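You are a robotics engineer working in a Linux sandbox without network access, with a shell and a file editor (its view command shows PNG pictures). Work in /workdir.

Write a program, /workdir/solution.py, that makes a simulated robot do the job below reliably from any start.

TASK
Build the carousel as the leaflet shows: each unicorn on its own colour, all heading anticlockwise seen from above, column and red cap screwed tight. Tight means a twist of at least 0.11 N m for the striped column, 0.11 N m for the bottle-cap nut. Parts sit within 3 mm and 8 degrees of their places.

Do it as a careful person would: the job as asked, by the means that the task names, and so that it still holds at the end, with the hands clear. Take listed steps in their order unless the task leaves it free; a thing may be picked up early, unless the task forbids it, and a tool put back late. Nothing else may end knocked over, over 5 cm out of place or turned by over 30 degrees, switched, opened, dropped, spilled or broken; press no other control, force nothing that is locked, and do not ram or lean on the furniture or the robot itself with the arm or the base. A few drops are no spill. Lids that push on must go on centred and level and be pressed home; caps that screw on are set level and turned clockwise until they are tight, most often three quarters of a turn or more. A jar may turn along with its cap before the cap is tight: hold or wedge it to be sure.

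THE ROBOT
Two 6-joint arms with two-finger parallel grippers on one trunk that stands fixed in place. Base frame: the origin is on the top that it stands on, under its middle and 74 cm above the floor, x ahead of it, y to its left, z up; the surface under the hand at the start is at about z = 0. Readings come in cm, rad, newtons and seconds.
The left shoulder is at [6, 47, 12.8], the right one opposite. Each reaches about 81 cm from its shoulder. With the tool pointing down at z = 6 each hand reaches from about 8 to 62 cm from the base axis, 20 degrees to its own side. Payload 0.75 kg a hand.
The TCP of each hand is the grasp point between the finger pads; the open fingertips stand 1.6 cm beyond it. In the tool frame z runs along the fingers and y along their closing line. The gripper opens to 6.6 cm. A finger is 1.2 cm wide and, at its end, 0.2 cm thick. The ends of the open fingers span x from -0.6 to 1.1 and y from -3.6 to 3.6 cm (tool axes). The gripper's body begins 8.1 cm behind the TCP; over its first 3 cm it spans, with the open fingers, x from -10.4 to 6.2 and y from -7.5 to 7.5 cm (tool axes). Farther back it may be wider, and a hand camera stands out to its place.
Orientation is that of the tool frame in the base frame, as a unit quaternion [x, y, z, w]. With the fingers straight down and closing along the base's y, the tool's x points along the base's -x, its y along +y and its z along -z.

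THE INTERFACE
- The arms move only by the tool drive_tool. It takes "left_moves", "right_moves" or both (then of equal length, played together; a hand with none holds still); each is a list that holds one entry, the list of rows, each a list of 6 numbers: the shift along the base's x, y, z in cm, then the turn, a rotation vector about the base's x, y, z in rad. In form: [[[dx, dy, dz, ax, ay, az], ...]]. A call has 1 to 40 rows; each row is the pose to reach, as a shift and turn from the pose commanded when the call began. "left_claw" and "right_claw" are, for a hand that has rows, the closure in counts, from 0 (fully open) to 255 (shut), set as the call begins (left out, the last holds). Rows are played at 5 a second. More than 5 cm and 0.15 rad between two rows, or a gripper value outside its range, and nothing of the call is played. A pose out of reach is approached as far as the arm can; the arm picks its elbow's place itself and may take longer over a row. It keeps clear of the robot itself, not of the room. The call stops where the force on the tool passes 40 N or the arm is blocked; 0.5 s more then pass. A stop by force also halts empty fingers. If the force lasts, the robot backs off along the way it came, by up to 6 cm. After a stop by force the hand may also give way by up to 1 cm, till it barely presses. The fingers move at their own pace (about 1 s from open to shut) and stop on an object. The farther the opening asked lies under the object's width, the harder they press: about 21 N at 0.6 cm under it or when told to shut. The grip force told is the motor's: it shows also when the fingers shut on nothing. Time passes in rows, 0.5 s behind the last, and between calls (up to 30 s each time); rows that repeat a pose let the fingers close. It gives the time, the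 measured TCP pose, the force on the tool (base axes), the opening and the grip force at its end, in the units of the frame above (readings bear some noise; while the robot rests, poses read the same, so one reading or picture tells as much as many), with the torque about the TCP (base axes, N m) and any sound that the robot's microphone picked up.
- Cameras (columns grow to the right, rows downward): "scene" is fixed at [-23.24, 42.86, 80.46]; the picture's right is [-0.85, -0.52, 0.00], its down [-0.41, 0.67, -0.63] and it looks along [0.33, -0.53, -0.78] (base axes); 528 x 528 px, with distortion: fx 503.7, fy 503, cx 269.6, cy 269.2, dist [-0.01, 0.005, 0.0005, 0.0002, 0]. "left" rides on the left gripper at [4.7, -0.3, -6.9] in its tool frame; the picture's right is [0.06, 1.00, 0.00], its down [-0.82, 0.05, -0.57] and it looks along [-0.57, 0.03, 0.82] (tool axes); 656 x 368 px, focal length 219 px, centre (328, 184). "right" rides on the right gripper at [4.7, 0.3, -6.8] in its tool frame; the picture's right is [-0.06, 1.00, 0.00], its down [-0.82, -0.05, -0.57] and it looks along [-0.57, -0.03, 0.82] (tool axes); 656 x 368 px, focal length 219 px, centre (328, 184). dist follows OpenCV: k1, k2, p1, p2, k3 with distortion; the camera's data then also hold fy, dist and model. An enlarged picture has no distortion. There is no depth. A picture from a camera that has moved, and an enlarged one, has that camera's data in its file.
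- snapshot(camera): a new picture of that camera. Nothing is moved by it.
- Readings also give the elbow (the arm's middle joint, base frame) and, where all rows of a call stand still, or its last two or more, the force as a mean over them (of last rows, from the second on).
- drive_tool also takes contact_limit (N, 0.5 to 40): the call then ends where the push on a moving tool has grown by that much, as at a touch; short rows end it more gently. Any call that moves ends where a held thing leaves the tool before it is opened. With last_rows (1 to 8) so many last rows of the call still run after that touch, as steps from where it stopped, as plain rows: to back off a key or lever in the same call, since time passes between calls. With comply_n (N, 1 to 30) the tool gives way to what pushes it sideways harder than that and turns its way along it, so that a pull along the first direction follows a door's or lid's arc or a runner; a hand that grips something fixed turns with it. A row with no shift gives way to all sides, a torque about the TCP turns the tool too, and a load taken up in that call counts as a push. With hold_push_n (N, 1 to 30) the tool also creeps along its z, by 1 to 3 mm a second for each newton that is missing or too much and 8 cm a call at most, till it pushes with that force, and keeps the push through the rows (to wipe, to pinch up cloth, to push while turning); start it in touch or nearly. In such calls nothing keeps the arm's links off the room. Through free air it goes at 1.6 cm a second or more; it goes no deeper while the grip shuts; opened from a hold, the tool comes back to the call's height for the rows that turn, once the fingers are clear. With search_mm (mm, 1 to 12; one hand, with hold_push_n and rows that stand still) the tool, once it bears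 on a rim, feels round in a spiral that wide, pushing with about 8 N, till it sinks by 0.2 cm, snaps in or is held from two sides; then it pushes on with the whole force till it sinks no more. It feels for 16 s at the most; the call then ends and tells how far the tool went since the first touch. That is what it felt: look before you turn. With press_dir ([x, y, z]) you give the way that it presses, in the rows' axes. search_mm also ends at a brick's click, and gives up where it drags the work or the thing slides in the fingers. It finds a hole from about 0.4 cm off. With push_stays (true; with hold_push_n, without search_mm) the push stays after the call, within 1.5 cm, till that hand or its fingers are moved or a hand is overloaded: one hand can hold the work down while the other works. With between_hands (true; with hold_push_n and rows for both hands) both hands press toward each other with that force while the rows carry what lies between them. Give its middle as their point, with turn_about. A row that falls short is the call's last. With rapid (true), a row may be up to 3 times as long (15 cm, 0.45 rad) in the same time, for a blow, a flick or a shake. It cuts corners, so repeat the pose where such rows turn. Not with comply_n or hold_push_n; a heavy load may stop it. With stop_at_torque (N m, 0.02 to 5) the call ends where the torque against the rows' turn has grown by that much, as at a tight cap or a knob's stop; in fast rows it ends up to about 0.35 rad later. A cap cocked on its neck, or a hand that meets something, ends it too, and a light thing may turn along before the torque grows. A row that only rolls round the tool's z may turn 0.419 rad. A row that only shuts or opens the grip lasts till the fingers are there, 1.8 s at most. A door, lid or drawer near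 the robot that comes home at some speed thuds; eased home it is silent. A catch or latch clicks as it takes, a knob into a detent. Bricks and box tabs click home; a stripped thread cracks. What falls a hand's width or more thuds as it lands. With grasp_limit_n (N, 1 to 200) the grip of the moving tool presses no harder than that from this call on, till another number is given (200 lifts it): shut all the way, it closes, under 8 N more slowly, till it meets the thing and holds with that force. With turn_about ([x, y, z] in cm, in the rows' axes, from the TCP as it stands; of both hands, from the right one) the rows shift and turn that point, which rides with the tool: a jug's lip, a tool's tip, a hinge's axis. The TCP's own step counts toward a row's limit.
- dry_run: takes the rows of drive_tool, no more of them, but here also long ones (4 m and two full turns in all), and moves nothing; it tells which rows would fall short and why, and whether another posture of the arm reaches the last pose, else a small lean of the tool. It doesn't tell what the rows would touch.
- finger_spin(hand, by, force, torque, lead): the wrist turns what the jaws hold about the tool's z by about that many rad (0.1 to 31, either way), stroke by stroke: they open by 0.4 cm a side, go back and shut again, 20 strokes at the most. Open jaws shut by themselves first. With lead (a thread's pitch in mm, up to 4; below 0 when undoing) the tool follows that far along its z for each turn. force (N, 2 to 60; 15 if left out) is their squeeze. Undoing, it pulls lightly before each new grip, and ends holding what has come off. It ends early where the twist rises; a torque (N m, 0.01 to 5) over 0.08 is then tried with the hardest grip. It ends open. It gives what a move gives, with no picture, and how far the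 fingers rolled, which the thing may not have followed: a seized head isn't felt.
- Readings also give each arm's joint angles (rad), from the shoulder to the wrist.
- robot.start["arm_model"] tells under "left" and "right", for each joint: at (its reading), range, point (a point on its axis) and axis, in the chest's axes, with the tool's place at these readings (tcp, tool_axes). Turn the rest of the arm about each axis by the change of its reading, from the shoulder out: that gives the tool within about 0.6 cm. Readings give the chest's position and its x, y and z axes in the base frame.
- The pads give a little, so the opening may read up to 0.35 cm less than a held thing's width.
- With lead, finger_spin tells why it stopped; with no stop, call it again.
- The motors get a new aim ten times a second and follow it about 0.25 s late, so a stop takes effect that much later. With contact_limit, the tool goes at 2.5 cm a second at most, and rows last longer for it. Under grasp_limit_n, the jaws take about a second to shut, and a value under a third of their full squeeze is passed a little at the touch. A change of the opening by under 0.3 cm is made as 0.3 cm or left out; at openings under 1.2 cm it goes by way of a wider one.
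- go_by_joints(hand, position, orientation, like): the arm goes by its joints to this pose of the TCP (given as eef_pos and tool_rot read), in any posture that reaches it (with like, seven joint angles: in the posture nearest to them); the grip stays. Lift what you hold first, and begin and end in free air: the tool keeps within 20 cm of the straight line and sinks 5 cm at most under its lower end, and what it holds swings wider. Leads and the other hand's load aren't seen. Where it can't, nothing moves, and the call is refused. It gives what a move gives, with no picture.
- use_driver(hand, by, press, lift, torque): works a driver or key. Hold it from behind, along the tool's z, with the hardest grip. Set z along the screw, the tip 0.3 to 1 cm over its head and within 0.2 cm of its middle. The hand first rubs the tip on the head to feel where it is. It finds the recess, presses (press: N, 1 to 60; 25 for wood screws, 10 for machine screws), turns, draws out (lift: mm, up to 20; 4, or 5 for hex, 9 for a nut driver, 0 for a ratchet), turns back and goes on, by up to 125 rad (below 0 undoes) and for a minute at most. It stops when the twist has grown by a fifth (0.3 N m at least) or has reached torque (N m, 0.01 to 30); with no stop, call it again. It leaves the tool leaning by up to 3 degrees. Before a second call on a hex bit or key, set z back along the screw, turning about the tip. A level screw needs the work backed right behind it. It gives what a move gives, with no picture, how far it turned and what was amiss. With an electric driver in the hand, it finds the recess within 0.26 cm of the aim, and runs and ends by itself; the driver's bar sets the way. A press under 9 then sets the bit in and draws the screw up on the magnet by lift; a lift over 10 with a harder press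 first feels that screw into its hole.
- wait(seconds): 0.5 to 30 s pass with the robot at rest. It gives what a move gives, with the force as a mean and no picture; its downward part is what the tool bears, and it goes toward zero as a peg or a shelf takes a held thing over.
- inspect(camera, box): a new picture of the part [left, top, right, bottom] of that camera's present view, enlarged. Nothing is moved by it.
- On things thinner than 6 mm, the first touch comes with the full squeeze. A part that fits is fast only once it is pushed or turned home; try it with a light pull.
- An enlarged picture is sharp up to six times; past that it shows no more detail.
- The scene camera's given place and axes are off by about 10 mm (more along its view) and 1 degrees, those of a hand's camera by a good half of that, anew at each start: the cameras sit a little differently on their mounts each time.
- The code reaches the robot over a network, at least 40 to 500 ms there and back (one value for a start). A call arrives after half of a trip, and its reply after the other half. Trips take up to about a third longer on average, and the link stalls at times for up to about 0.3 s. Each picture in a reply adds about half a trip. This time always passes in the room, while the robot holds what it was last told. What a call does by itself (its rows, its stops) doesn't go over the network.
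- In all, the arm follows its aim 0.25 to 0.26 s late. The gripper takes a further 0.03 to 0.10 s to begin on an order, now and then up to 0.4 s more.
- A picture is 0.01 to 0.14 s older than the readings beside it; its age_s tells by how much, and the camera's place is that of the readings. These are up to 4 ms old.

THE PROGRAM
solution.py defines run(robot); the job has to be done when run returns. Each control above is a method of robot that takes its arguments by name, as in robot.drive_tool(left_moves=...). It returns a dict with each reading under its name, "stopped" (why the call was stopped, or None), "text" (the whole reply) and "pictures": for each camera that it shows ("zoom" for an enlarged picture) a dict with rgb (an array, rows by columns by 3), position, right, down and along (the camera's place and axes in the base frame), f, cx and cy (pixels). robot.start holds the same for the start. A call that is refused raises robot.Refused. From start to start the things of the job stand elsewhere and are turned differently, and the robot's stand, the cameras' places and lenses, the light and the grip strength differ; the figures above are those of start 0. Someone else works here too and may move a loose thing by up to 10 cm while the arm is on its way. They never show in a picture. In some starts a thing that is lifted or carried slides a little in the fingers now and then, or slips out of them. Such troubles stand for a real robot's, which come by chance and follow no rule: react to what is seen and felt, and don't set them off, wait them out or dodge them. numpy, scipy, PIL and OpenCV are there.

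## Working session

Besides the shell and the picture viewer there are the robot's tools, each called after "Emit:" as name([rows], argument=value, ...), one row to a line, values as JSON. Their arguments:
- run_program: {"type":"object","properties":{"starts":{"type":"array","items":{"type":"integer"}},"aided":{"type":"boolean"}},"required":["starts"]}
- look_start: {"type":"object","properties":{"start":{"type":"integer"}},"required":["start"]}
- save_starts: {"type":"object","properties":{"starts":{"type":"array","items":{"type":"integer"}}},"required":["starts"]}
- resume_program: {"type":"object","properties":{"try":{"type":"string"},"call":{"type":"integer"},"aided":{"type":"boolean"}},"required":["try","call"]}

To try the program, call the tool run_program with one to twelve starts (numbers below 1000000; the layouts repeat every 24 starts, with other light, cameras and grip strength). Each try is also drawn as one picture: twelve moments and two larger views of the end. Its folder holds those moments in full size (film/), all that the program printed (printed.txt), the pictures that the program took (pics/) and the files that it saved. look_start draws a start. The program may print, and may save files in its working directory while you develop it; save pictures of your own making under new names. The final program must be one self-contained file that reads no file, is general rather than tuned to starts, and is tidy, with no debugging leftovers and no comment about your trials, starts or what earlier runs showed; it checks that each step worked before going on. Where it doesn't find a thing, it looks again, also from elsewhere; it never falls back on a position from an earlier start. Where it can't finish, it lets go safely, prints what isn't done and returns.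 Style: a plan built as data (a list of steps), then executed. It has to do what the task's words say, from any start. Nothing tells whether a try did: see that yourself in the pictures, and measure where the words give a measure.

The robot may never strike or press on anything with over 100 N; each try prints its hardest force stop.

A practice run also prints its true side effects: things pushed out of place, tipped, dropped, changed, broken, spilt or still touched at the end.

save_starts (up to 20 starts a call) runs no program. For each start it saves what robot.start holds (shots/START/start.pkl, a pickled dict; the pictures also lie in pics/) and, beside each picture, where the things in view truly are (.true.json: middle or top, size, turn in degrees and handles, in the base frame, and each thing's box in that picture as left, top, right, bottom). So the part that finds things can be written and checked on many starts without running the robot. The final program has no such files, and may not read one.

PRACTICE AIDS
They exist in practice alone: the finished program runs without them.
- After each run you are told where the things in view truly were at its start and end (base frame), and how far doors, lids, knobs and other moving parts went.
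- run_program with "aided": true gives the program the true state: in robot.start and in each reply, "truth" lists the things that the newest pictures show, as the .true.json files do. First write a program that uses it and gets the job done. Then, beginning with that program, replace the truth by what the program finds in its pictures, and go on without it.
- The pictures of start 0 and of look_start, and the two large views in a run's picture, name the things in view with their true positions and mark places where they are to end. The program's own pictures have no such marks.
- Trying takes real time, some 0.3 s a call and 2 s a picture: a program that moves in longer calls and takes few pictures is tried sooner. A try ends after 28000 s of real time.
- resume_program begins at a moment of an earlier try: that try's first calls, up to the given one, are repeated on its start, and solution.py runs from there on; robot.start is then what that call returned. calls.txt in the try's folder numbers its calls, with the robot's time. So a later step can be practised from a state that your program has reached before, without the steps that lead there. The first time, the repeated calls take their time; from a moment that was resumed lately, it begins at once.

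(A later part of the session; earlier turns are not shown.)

View /workdir/runs/003_start23/pics/000_scene.png

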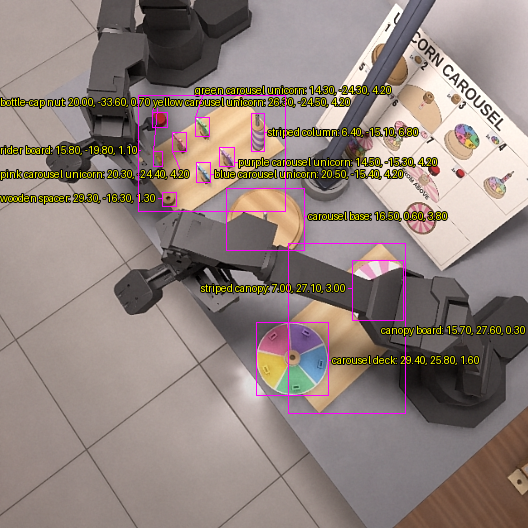

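View /workdir/w/m1.png

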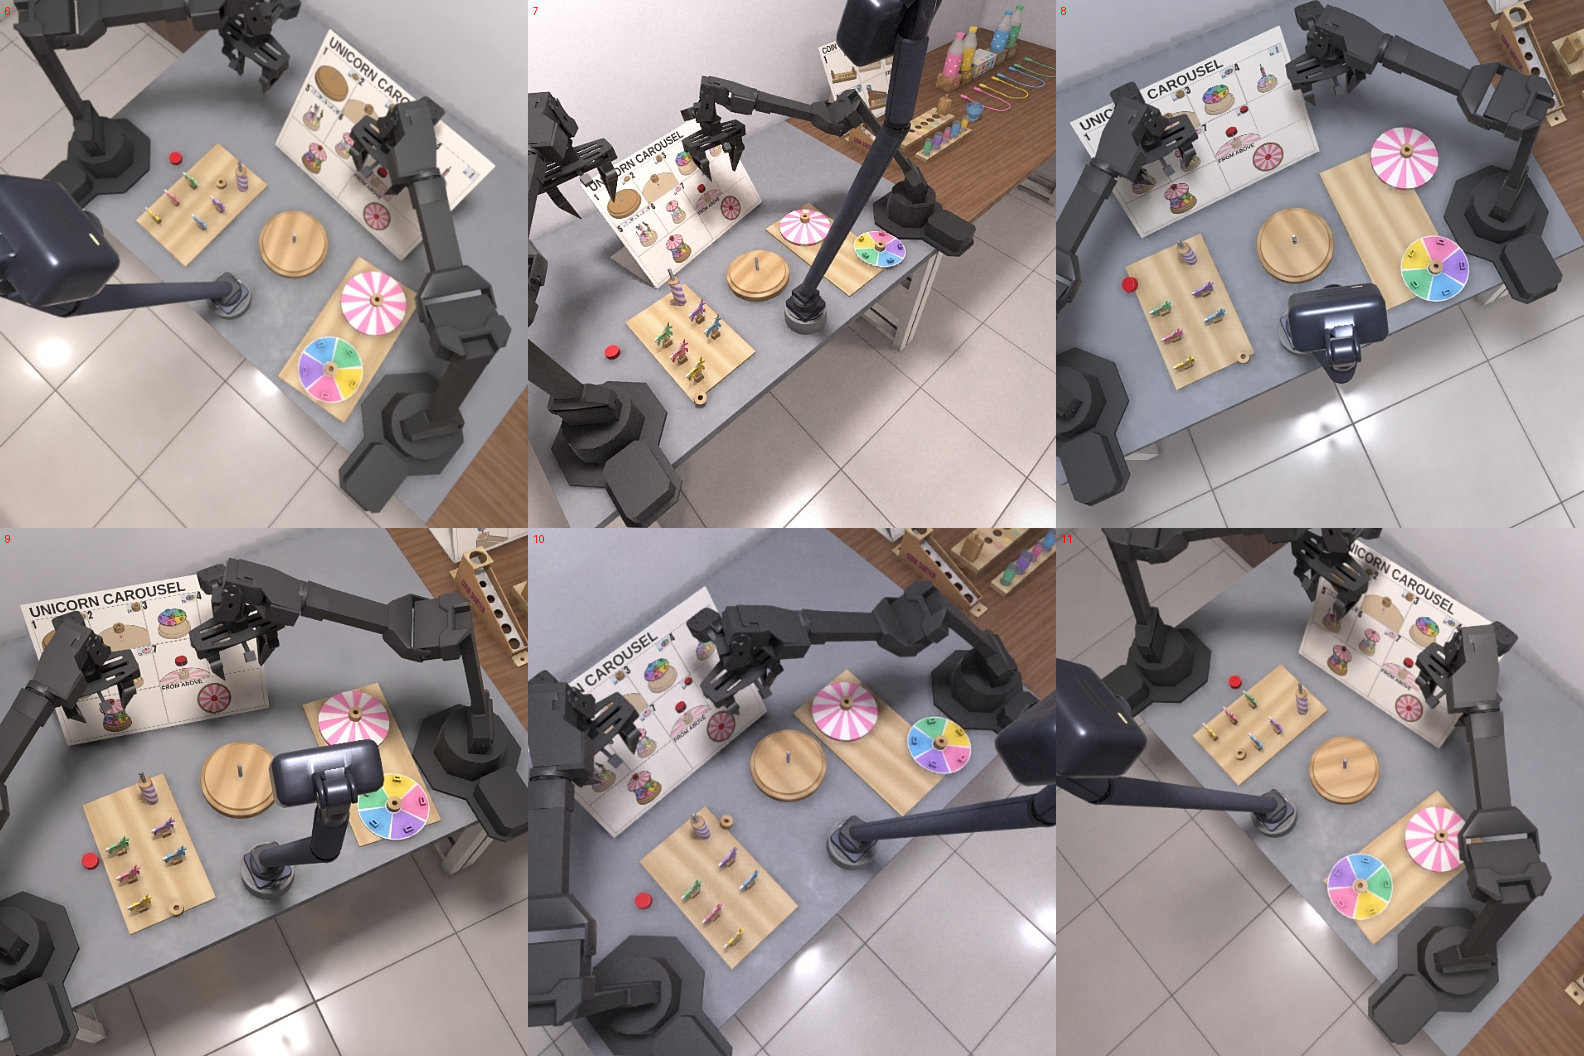

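View /workdir/w/m2.png

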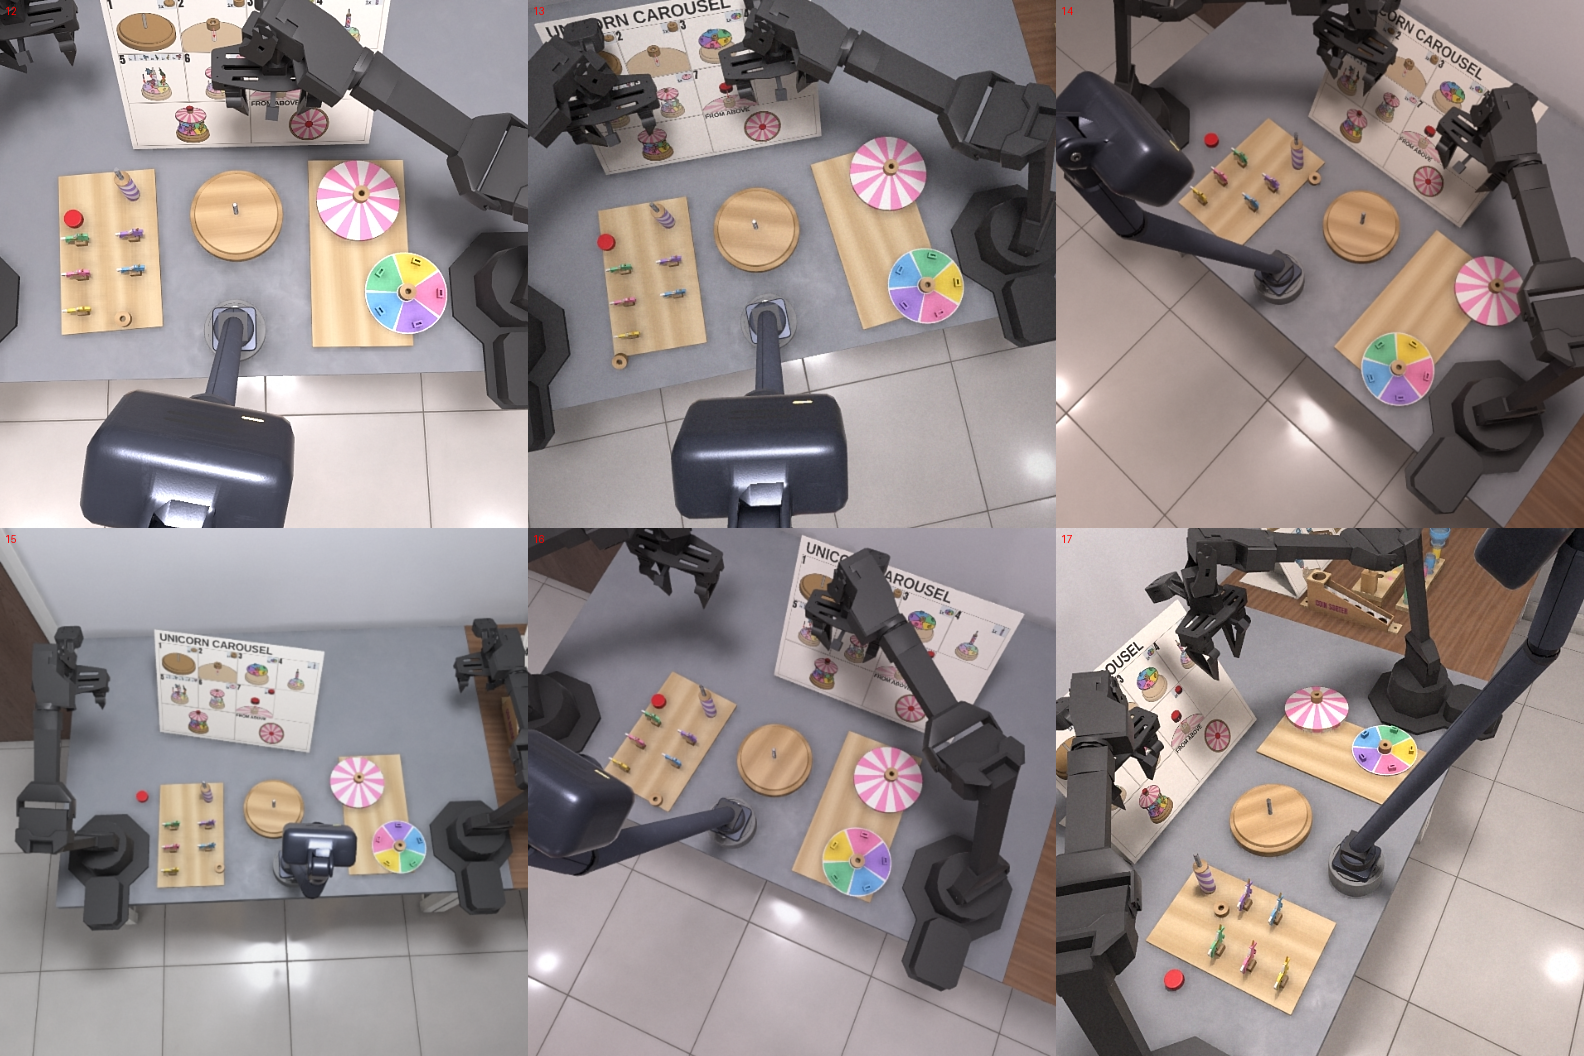

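```bash
cd /workdir; cat > solution.py <<'EOF'
def run(robot):
    for box in ([270,0,528,260],[290,10,420,140],[380,70,520,210],[300,90,440,240],[95,80,275,240],[100,110,200,210],[210,175,310,275],[215,335,315,435],[305,255,405,355],[205,110,265,170]):
        r = robot.inspect(camera="scene", box=box)
        print(r["text"])
        print({k:(v if k!='rgb' else v.shape) for k,v in r["pictures"]["zoom"].items()})
    print([m for m in dir(robot) if not m.startswith('_')])
EOF
```

```text
(no output)
```

Emit:
run_program(starts=[1], aided=true)

```text
start 1: the program ran to its end; ended at 1 s after 10 calls; force stops 0; side effects: none; picture: runs/004_start1/film.png
truly, at the start (base frame, cm): carousel base middle [16.7, 3.3, 3.8], turned -73.0 degrees; wooden spacer middle [-2.0, 27.8, 1.3], turned -107.0 degrees; carousel deck middle [2.0, -22.7, 1.6], turned -170.0 degrees; pink carousel unicorn middle [7.2, 28.4, 4.2], turned -92.0 degrees; yellow carousel unicorn middle [1.2, 28.6, 4.2], turned -92.0 degrees; green carousel unicorn middle [13.2, 28.3, 4.2], turned -92.0 degrees; blue carousel unicorn middle [6.9, 19.4, 4.2], turned -92.0 degrees; purple carousel unicorn middle [12.9, 19.3, 4.2], turned -92.0 degrees; striped canopy middle [22.5, -19.4, 3.0], turned 90.0 degrees; striped column middle [21.0, 19.0, 6.8], turned 88.0 degrees; bottle-cap nut middle [19.6, 38.1, 0.7], turned 113.0 degrees; coin chute middle [33.0, -64.5, 4.6], turned 180.0 degrees; rider board middle [11.6, 23.8, 1.1], turned -92.0 degrees; carousel leaflet middle [44.9, 3.5, 13.3], turned -81.0 degrees; canopy board middle [13.7, -19.4, 0.3], turned -90.0 degrees; sorter base middle [31.5, -86.0, 5.1], turned -90.0 degrees
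truly, at the end (base frame, cm): carousel base middle [16.7, 3.3, 3.8], turned -73.0 degrees; wooden spacer middle [-2.0, 27.8, 1.3], turned -107.0 degrees; carousel deck middle [2.0, -22.7, 1.6], turned -170.0 degrees; pink carousel unicorn middle [7.2, 28.4, 4.2], turned -92.0 degrees; yellow carousel unicorn middle [1.2, 28.6, 4.2], turned -92.0 degrees; green carousel unicorn middle [13.2, 28.3, 4.2], turned -92.0 degrees; blue carousel unicorn middle [6.9, 19.4, 4.2], turned -92.0 degrees; purple carousel unicorn middle [12.9, 19.3, 4.2], turned -92.0 degrees; striped canopy middle [22.5, -19.4, 3.0], turned 90.0 degrees; striped column middle [21.0, 19.0, 6.8], turned 88.0 degrees; bottle-cap nut middle [19.6, 38.1, 0.7], turned 113.0 degrees; coin chute middle [33.0, -64.5, 4.6], turned 180.0 degrees; rider board middle [11.6, 23.8, 1.1], turned -92.0 degrees; carousel leaflet middle [44.9, 3.5, 13.3], turned -81.0 degrees; canopy board middle [13.7, -19.4, 0.3], turned -90.0 degrees; sorter base middle [31.5, -86.0, 5.1], turned -90.0 degrees
'cy': 1050.5, 'age_s': 0.014, 'rgb': (528, 528, 3)}
3.75 times; it has an f, cx and cy of its own
{'position': array([ -7.15, -35.62, 109.17]), 'right': array([ 0.8454, -0.5342,  0.    ]), 'down': array([-0.5067, -0.8018, -0.3167]), 'along': array([ 0.1692,  0.2677, -0.9485]), 'f': 2304.1, 'cx': -414.0, 'cy': 750.3, 'age_s': 0.037, 'rgb': (528, 528, 3)}
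3.51 times; it has an f, cx and cy of its own
{'position': array([ -7.15, -35.62, 109.17]), 'right': array([ 0.8454, -0.5342,  0.    ]), 'down': array([-0.5067, -0.8018, -0.3167]), 'along': array([ 0.1692,  0.2677, -0.9485]), 'f': 2154.2, 'cx': -88.6, 'cy': 630.4, 'age_s': 0.017, 'rgb': (528, 528, 3)}
2.93 times; it has an f, cx and cy of its own
{'position': array([ -7.15, -35.62, 109.17]), 'right': array([ 0.8454, -0.5342,  0.    ]), 'down': array([-0.5067, -0.8018, -0.3167]), 'along': array([ 0.1692,  0.2677, -0.9485]), 'f': 1798.1, 'cx': 512.1, 'cy': 584.6, 'age_s': 0.026, 'rgb': (528, 528, 3)}
5.25 times; it has an f, cx and cy of its own
{'position': array([ -7.15, -35.62, 109.17]), 'right': array([ 0.8454, -0.5342,  0.    ]), 'down': array([-0.5067, -0.8018, -0.3167]), 'along': array([ 0.1692,  0.2677, -0.9485]), 'f': 3227.6, 'cx': 893.2, 'cy': 839.5, 'age_s': 0.026, 'rgb': (528, 528, 3)}
5.27 times; it has an f, cx and cy of its own
{'position': array([ -7.15, -35.62, 109.17]), 'right': array([ 0.8454, -0.5342,  0.    ]), 'down': array([-0.5067, -0.8018, -0.3167]), 'along': array([ 0.1692,  0.2677, -0.9485]), 'f': 3235.7, 'cx': 314.4, 'cy': 497.3, 'age_s': 0.025, 'rgb': (528, 528, 3)}
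5.27 times; it has an f, cx and cy of its own
{'position': array([ -7.15, -35.62, 109.17]), 'right': array([ 0.8454, -0.5342,  0.    ]), 'down': array([-0.5067, -0.8018, -0.3167]), 'along': array([ 0.1692,  0.2677, -0.9485]), 'f': 3235.7, 'cx': 288.2, 'cy': -347.0, 'age_s': 0.015, 'rgb': (528, 528, 3)}
5.27 times; it has an f, cx and cy of its own
{'position': array([ -7.15, -35.62, 109.17]), 'right': array([ 0.8454, -0.5342,  0.    ]), 'down': array([-0.5067, -0.8018, -0.3167]), 'along': array([ 0.1692,  0.2677, -0.9485]), 'f': 3238.3, 'cx': -186.3, 'cy': 74.8, 'age_s': 0.038, 'rgb': (528, 528, 3)}
8.77 times; it has an f, cx and cy of its own
{'position': array([ -7.15, -35.62, 109.17]), 'right': array([ 0.8454, -0.5342,  0.    ]), 'down': array([-0.5067, -0.8018, -0.3167]), 'along': array([ 0.1692,  0.2677, -0.9485]), 'f': 5386.8, 'cx': 567.6, 'cy': 1399.7, 'age_s': 0.014, 'rgb': (528, 528, 3)}
['Refused', 'start']
```

```bash
cd /workdir; ls runs/004_start1 runs/004_start1/*/; cat runs/004_start1/calls.txt | head -5; cat > w/mont.py <<'EOF'
import sys
from PIL import Image, ImageDraw
def mont(files,out,cols=3,scale=1.0):
    ims=[Image.open(f).convert('RGB') for f in files]
    ims=[a.resize((int(a.width*scale),int(a.height*scale)),Image.LANCZOS) if scale!=1 else a for a in ims]
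    W=max(a.width for a in ims);H=max(a.height for a in ims)
    rows=(len(ims)+cols-1)//cols
    im=Image.new('RGB',(W*cols,H*rows))
    for i,a in enumerate(ims):
        ImageDraw.Draw(a).text((5,5),files[i].split('/')[-1],fill=(255,0,0))
        im.paste(a,(W*(i%cols),H*(i//cols)))
    im.save(out)
if __name__=='__main__':
    mont(sys.argv[4:],sys.argv[1],int(sys.argv[2]),float(sys.argv[3]))
EOF
python3 w/mont.py w/a.png 3 1 $(ls runs/004_start1/pics/*zoom*.png | sed -n '1,4p;6,10p')
```

```text
runs/004_start1:
calls.txt
film
film.png
pics
printed.txt
solution.py

runs/004_start1/film/:
00_0s.png
01_0s.png
02_0s.png
03_0s.png
04_0s.png
05_0s.png
06_1s.png
07_1s.png
08_1s.png
09_1s.png
10_1s.png
11_1s.png

runs/004_start1/pics/:
000_left.json
000_left.png
000_right.json
000_right.png
000_scene.json
000_scene.png
001_zoom.json
001_zoom.png
002_zoom.json
002_zoom.png
003_zoom.json
003_zoom.png
004_zoom.json
004_zoom.png
005_zoom.json
005_zoom.png
006_zoom.json
006_zoom.png
007_zoom.json
007_zoom.png
008_zoom.json
008_zoom.png
009_zoom.json
009_zoom.png
010_zoom.json
010_zoom.png
1 0.1 s inspect
2 0.2 s inspect
3 0.3 s inspect
4 0.3 s inspect
5 0.5 s inspect
```

View /workdir/w/a.png

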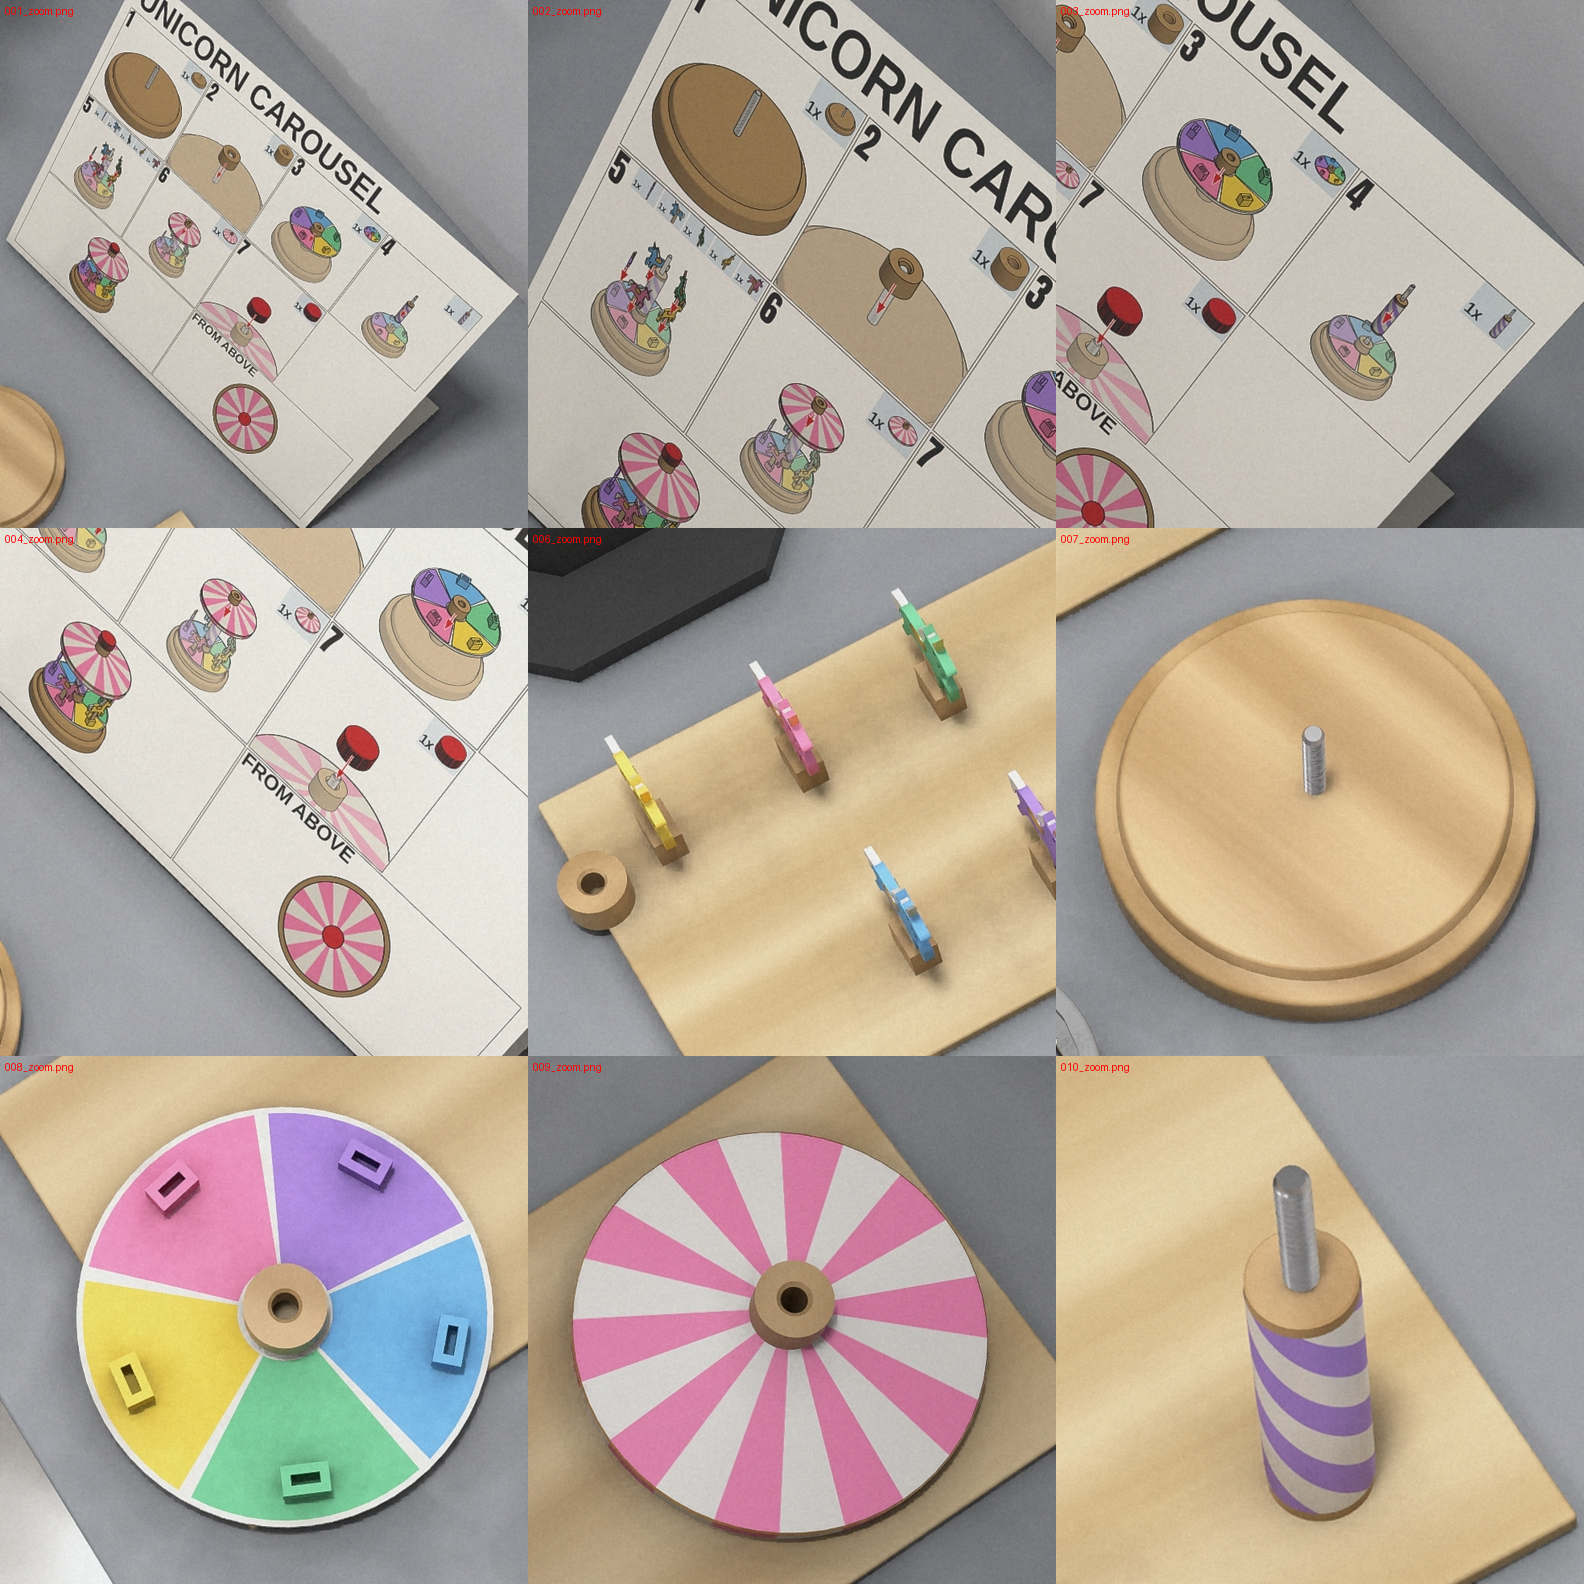

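```bash
cd /workdir; cat > w/lib0.py <<'EOF'
import numpy as np, time, pickle
from scipy.spatial.transform import Rotation as Rot
def down(yaw=0.0, pitch=0.0):
    """tool pointing down; yaw: direction (deg) the camera looks toward; pitch: fingers tipped toward that direction"""
    R0=np.array([[-1,0,0],[0,1,0],[0,0,-1.]])
    return Rot.from_euler('z',yaw,degrees=True).as_matrix()@Rot.from_euler('y',-pitch,degrees=True).as_matrix()@R0
class A:
    def __init__(s,robot):
        s.r=robot; s.last=robot.start; s.log=[]
    def pose(s,h):
        return np.array(s.last[h+'_eef_pos']), Rot.from_quat(s.last[h+'_tool_rot']).as_matrix()
    def call(s,name,**k):
        t=time.time()
        r=getattr(s.r,name)(**k)
        if 'left_eef_pos' in r or 'right_eef_pos' in r: s.last={**s.last,**r}
        return r
    def rel(s,h,d,w=(0,0,0),step=3.0,hold=0,n=None,**k):
        d=np.array(d,float);w=np.array(w,float)
        n=n or int(max(1,np.ceil(np.linalg.norm(d)/step),np.ceil(np.linalg.norm(w)/0.13)))
        rows=[list(map(float,np.r_[d,w]*(i+1)/n)) for i in range(n)]
        rows+= [rows[-1]]*hold
        return s.call('drive_tool',**{h+'_moves':[rows]},**k)
    def to(s,h,p,R,it=1,**k):
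        for i in range(it):
            p0,R0=s.pose(h)
            w=Rot.from_matrix(R@R0.T).as_rotvec()
            r=s.rel(h,np.array(p)-p0,w,**k)
            p1,R1=s.pose(h)
            print(h,'to',np.round(p,2),'err',np.round(p1-p,2),np.round(np.degrees(Rot.from_matrix(R1@R.T).as_rotvec()),2),r['stopped'],'t',r['time'],'F',r[h+'_wrist_force'])
        return r
    def truth(s,name):
        t=s.last['truth']
        t=t['things'] if isinstance(t,dict) else t
        return [x for x in t if name in x['name']][0]
EOF
cat w/lib0.py > solution.py; cat >> solution.py <<'EOF'
def run(robot):
    a=A(robot)
    print(robot.start['truth'] if 0 else type(robot.start['truth']))
    t=time.time()
    r=a.to('left',[25,24,25],down(0))
    print(time.time()-t, r['text'], list(r.keys()), list(r['pictures'].keys()), time.time()-t)
    r=a.to('left',[20,28,20],down(180))
    r=a.to('left',[24,26,14],down(180,20),it=3)
    robot.snapshot(camera='left')
    robot.inspect(camera='left',box=[200,0,456,144])
    robot.inspect(camera='left',box=[200,100,456,244])
    robot.snapshot(camera='scene')
    r=a.to('right',[25,-10,22],down(0))
    r=a.to('right',[22,-5,16],down(90,40),it=2)
    robot.snapshot(camera='right')
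    robot.snapshot(camera='scene')
EOF
```

```text
(no output)
```

Emit:
run_program(starts=[1], aided=true)

```text
start 1: the program ran to its end; ended at 16 s after 14 calls; force stops 0; side effects: none; picture: runs/005_start1/film.png
truly, at the start (base frame, cm): carousel base middle [16.7, 3.3, 3.8], turned -73.0 degrees; wooden spacer middle [-2.0, 27.8, 1.3], turned -107.0 degrees; carousel deck middle [2.0, -22.7, 1.6], turned -170.0 degrees; pink carousel unicorn middle [7.2, 28.4, 4.2], turned -92.0 degrees; yellow carousel unicorn middle [1.2, 28.6, 4.2], turned -92.0 degrees; green carousel unicorn middle [13.2, 28.3, 4.2], turned -92.0 degrees; blue carousel unicorn middle [6.9, 19.4, 4.2], turned -92.0 degrees; purple carousel unicorn middle [12.9, 19.3, 4.2], turned -92.0 degrees; striped canopy middle [22.5, -19.4, 3.0], turned 90.0 degrees; striped column middle [21.0, 19.0, 6.8], turned 88.0 degrees; bottle-cap nut middle [19.6, 38.1, 0.7], turned 113.0 degrees; coin chute middle [33.0, -64.5, 4.6], turned 180.0 degrees; rider board middle [11.6, 23.8, 1.1], turned -92.0 degrees; carousel leaflet middle [44.9, 3.5, 13.3], turned -81.0 degrees; canopy board middle [13.7, -19.4, 0.3], turned -90.0 degrees; sorter base middle [31.5, -86.0, 5.1], turned -90.0 degrees
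truly, at the end (base frame, cm): carousel base middle [16.7, 3.3, 3.8], turned -73.0 degrees; wooden spacer middle [-2.0, 27.8, 1.3], turned -107.0 degrees; carousel deck middle [2.0, -22.7, 1.6], turned -170.0 degrees; pink carousel unicorn middle [7.2, 28.4, 4.2], turned -92.0 degrees; yellow carousel unicorn middle [1.2, 28.6, 4.2], turned -92.0 degrees; green carousel unicorn middle [13.2, 28.3, 4.2], turned -92.0 degrees; blue carousel unicorn middle [6.9, 19.4, 4.2], turned -92.0 degrees; purple carousel unicorn middle [12.9, 19.3, 4.2], turned -92.0 degrees; striped canopy middle [22.5, -19.4, 3.0], turned 90.0 degrees; striped column middle [21.0, 19.0, 6.8], turned 88.0 degrees; bottle-cap nut middle [19.6, 38.1, 0.7], turned 113.0 degrees; canopy board middle [13.7, -19.4, 0.3], turned -90.0 degrees; rider board middle [11.6, 23.8, 1.1], turned -92.0 degrees; carousel leaflet middle [44.9, 3.5, 13.3], turned -81.0 degrees
<class 'list'>
left to [25 24 25] err [-0.18  0.13  0.42] [-0.34 -0.46  0.  ] None t 1.7 F [2.0, -0.4, 5.9]
3.679070234298706 time: 1.7
left_eef_pos: [24.82, 24.13, 25.42]
left_tool_rot: [0.0, 1.0, -0.003, 0.004]
left_wrist_force: [2.0, -0.4, 5.9]
left_wrist_torque: [0.24, 0.32, -0.07]
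left_opening: 6.6
left_grasp_force: 0.0
left_joint angles: [0.885, -0.213, 0.0, 1.716, -0.003, 1.63, 0.883]
left_elbow: [5.72, 47.41, 43.4]
right_eef_pos: [39.57, -47.01, 20.45]
right_tool_rot: [0.0, 1.0, 0.001, -0.005]
right_wrist_force: [2.1, 0.9, 2.7]
right_wrist_torque: [0.12, 0.33, 0.02]
right_opening: 6.6
right_grasp_force: 0.1
right_joint angles: [-0.002, -0.066, 0.0, 1.73, 0.002, 1.491, -0.003]
right_elbow: [9.9, -47.01, 43.1]
left joints allow a turn about the tool's z of: [3.84, -2.094]
chest position: [-0.01, -0.0, 12.81]
chest axes: [[1.0, 0.0, 0.0], [0.0, 1.0, 0.0], [0.0, 0.0, 1.0]] ['stopped', 'text', 'time', 'left_eef_pos', 'left_tool_rot', 'left_wrist_force', 'left_wrist_torque', 'left_opening', 'left_grasp_force', 'left_joint angles', 'left_elbow', 'right_eef_pos', 'right_tool_rot', 'right_wrist_force', 'right_wrist_torque', 'right_opening', 'right_grasp_force', 'right_joint angles', 'right_elbow', "left joints allow a turn about the tool's z of", 'chest position', 'chest axes', 'truth', 'pictures'] [] 3.679074287414551
left to [20 28 20] err [ 1.85 -1.32  1.  ] [  1.2    1.55 -57.64] None t 5.9 F [9.1, -9.1, 5.4]
left to [24 26 14] err [-2.09  0.78  6.98] [ -9.32 -16.53 -56.32] None t 6.6 F [6.3, -7.5, 5.2]
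left to [24 26 14] err [-1.97  0.86  6.97] [ -9.25 -16.56 -55.92] None t 7.4 F [4.3, -6.5, 4.7]
left to [24 26 14] err [-1.88  0.96  6.97] [ -9.81 -16.37 -54.92] None t 8.2 F [3.1, -4.0, 4.3]
right to [ 25 -10  22] err [-0.09 -0.31 -0.13] [-0.46 -0.34  0.11] None t 11.9 F [-6.8, -15.1, -8.0]
right to [22 -5 16] err [ 0.19  0.24 -0.05] [-0.59  0.74  0.1 ] None t 15.1 F [3.7, 6.8, 4.0]
right to [22 -5 16] err [ 0.15  0.08 -0.51] [-0.41  0.45  0.42] None t 15.8 F [8.0, 11.4, 2.2]
```

```bash
cd /workdir; ls runs/005_start1/pics/; python3 w/mont.py w/a.png 2 1 $(ls runs/005_start1/pics/*.png | tail -6)
```

```text
000_left.json
000_left.png
000_right.json
000_right.png
000_scene.json
000_scene.png
007_left.json
007_left.png
008_zoom.json
008_zoom.png
009_zoom.json
009_zoom.png
010_scene.json
010_scene.png
015_right.json
015_right.png
016_scene.json
016_scene.png
```

View /workdir/w/a.png

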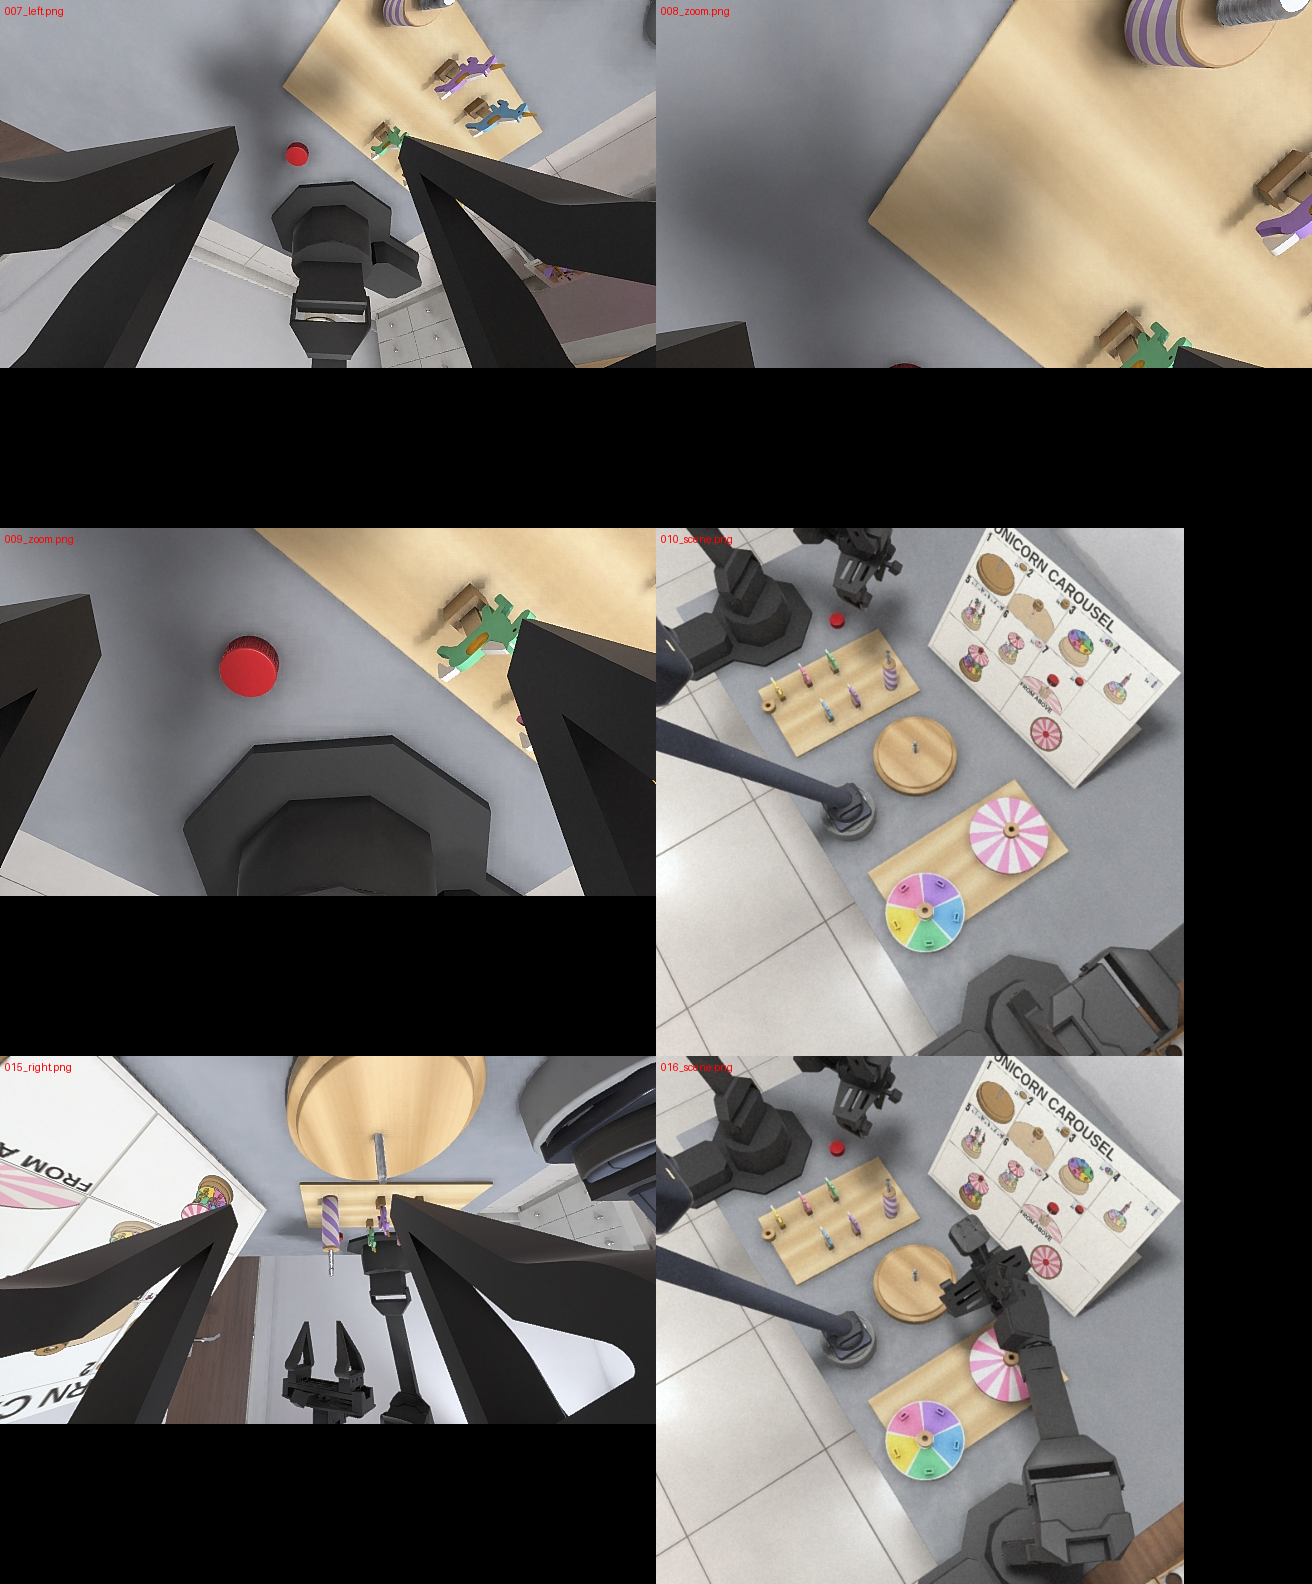

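```bash
cd /workdir; cat > w/lib0.py <<'EOF'
import numpy as np, time, pickle
from scipy.spatial.transform import Rotation as Rot
R0=np.array([[-1,0,0],[0,1,0],[0,0,-1.]])
def down(yaw=0.0, pitch=0.0, roll=0.0):
    return Rot.from_euler('ZYX',[yaw,-pitch,roll],degrees=True).as_matrix()@R0
def angles(R):
    y,p,r=Rot.from_matrix(R@R0.T).as_euler('ZYX',degrees=True)
    return np.array([y,-p,r])
class Kin:
    def __init__(s,m,chest):
        k=[0,1,3,4,5,6]
        s.at=np.array(m['at'])[k]; s.rng=np.array(m['range'])[k]
        s.pt=np.array(m['point'])[k]+chest; s.ax=np.array(m['axis'])[k]
        s.ax/=np.linalg.norm(s.ax,axis=1)[:,None]
        s.tcp=np.array(m['tcp'])+chest; s.R=Rot.from_matrix(np.array(m['tool_axes']).T).as_matrix()
    def fk(s,q):
        R=np.eye(3);t=np.zeros(3);P=[];X=[]
        for i in range(6):
            p=R@s.pt[i]+t;a=R@s.ax[i];P.append(p);X.append(a)
            Ri=Rot.from_rotvec(a*(q[i]-s.at[i])).as_matrix()
            R=Ri@R;t=Ri@(t-p)+p
        tcp=R@s.tcp+t;P=np.array(P);X=np.array(X)
        return tcp,R@s.R,np.vstack([np.cross(X,tcp-P).T,X.T])
    def ik(s,p,R,q):
        q=np.array(q,float)
        for i in range(30):
            p1,R1,J=s.fk(q)
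            e=np.r_[p-p1,20*Rot.from_matrix(R@R1.T).as_rotvec()]
            if np.abs(e).max()<0.01: break
            J=J*np.array([1,1,1,20,20,20])[:,None]
            q+=np.clip(np.linalg.solve(J.T@J+0.5*np.eye(6),J.T@e),-.3,.3)
        return q,np.abs(e).max()
class A:
    def __init__(s,robot):
        s.r=robot; s.last=robot.start; s.log=[]
        s.kin={h:Kin(robot.start['arm_model'][h],np.array(robot.start['chest position'])) for h in ('left','right')}
        s.shots=[]
    def pose(s,h):
        return np.array(s.last[h+'_eef_pos']), Rot.from_quat(s.last[h+'_tool_rot']).as_matrix()
    def q(s,h): return np.array(s.last[h+'_joint angles'])[[0,1,3,4,5,6]]
    def call(s,name,**k):
        r=getattr(s.r,name)(**k)
        if 'left_eef_pos' in r or 'right_eef_pos' in r: s.last={**s.last,**r}
        return r
    def rel(s,h,d,w=(0,0,0),step=3.0,hold=0,n=None,**k):
        d=np.array(d,float);w=np.array(w,float)
        n=n or int(max(1,np.ceil(np.linalg.norm(d)/step),np.ceil(np.linalg.norm(w)/0.13)))
        rows=[list(map(float,np.r_[d,w]*(i+1)/n)) for i in range(n)]
        rows+= [rows[-1]]*hold
        return s.call('drive_tool',**{h+'_moves':[rows]},**k)
    def to(s,h,p,R,it=1,quiet=False,**k):
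        p=np.array(p,float)
        for i in range(it):
            p0,Ra=s.pose(h); a0=angles(Ra); a1=angles(R)
            d=(a1[0]-a0[0]+180)%360-180
            for dy in (d,d-360*np.sign(d)):
                da=np.array([dy,a1[1]-a0[1],a1[2]-a0[2]])
                n=int(max(1,np.ceil(np.linalg.norm(p-p0)/3),np.ceil(np.linalg.norm(da)/7)))
                path=[(p0+(p-p0)*t,down(*(a0+da*t))) for t in np.arange(1,n+1)/n]
                q=s.q(h);ok=True
                for pp,RR in path:
                    q,e=s.kin[h].ik(pp,RR,q)
                    if e>0.1 or (q<s.kin[h].rng[:,0]).any() or (q>s.kin[h].rng[:,1]).any(): ok=False;break
                if ok: break
            if not ok:
                print('unreachable',h,p,a1,q,e);return
            pb,Rb=p0,Ra
            for j in range(0,n,20):
                part=path[j:j+20]
                rows=[list(map(float,np.r_[pp-pb,Rot.from_matrix(RR@Rb.T).as_rotvec()])) for pp,RR in part]
                r=s.call('drive_tool',**{h+'_moves':[rows]},**k)
                pb,Rb=part[-1]
            p1,R1=s.pose(h)
            if not quiet: print(h,'to',np.round(p,2),'err',np.round(p1-p,2),np.round(np.degrees(Rot.from_matrix(R1@R.T).as_rotvec()),2),r['stopped'],'t',r['time'],'F',r[h+'_wrist_force'])
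        return r
    def truth(s,name):
        return [x for x in s.last['truth'] if name in x['name']][0]
    def snap(s,h,tag=''):
        r=s.r.snapshot(camera=h); pic=r['pictures'][h]; s.keep(h,pic,tag); return pic
    def zoom(s,h,box,tag=''):
        r=s.r.inspect(camera=h,box=[int(round(b)) for b in box]); pic=r['pictures']['zoom']; s.keep(h,pic,tag); return pic
    def keep(s,h,pic,tag):
        d=dict(pic);d['tag']=tag;d['cam']=h
        if h!='scene': d['q']=s.q(h);d['pose']=s.pose(h);d['opening']=s.last[h+'_opening']
        s.shots.append(d)
    def save(s):
        pickle.dump(dict(shots=s.shots,start={k:v for k,v in s.r.start.items() if k!='pictures'}),open('shots.pkl','wb'))
def proj(pic,P):
    d=np.asarray(P,float)-pic['position']
    z=d@pic['along']
    return np.stack([pic['cx']+pic['f']*(d@pic['right'])/z,pic['cy']+pic['f']*(d@pic['down'])/z],-1)
def boxat(pic,P,z):
    u,v=proj(pic,P);w=656/z;h=368/z
    l=np.clip(u-w/2,0,656-w);t=np.clip(v-h/2,0,368-h)
    return [l,t,l+w,t+h]
EOF
cat w/lib0.py > solution.py; cat >> solution.py <<'EOF'
def run(robot):
    a=A(robot)
    T={x['name']:np.array(x['centre']) for x in robot.start['truth']}
    y=T['yellow carousel unicorn']
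    a.to('left',[22,28,22],down(0))
    a.to('left',[-3,28,20],down(0))
    a.to('left',y+[-7,0,4],down(0,45),it=2)
    p=a.snap('left'); a.zoom('left',boxat(p,y,2.5))
    # grasp it and look at it from the other hand
    a.to('left',y+[-5,0,14],down(0,0))
    a.to('left',y+[0,0,10],down(-92,0),it=2)
    p=a.snap('left'); a.zoom('left',boxat(p,y,4))
    a.to('left',y+[0,0,5.5],down(-92,0),it=2)
    p=a.snap('left'); a.zoom('left',boxat(p,y,3))
    a.to('left',y+[0,0,0.5],down(-92,0),it=2)
    p=a.snap('left')
    r=a.rel('left',[0,0,0],hold=5,left_claw=255); print(r['text'])
    p=a.snap('left')
    r=a.rel('left',[0,0,6],step=1); print(r['text'])
    p=a.snap('left')
    a.to('left',y+[0,0,15],down(-92,0))
    a.to('left',[18,10,20],down(0,0))
    a.to('right',[25,-20,22],down(90,0))
    a.to('right',[18,-6,19],down(90,50),it=2)
    p=a.snap('right'); a.zoom('right',boxat(p,[18,10,19.5],3))
    a.zoom('right',boxat(p,[18,10,28],1.5))
    a.to('left',[18,10,20],down(-90,0))
    p=a.snap('right'); a.zoom('right',boxat(p,[18,10,19.5],3))
    a.zoom('right',boxat(p,[18,10,28],1.5))
    for d in ([.1,0,0],)*6+([-.1,0,0],)*10+([0,.1,0],)*6+([0,-.1,0],)*10+([0,0,.1],)*10+([0,0,-.1],)*14:
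        r=a.rel('left',d); print(d,r['left_eef_pos'],np.round(angles(a.pose('left')[1]),2),r['left_wrist_force'],r['left_joint angles'])
    a.save()
EOF
```

```text
(no output)
```

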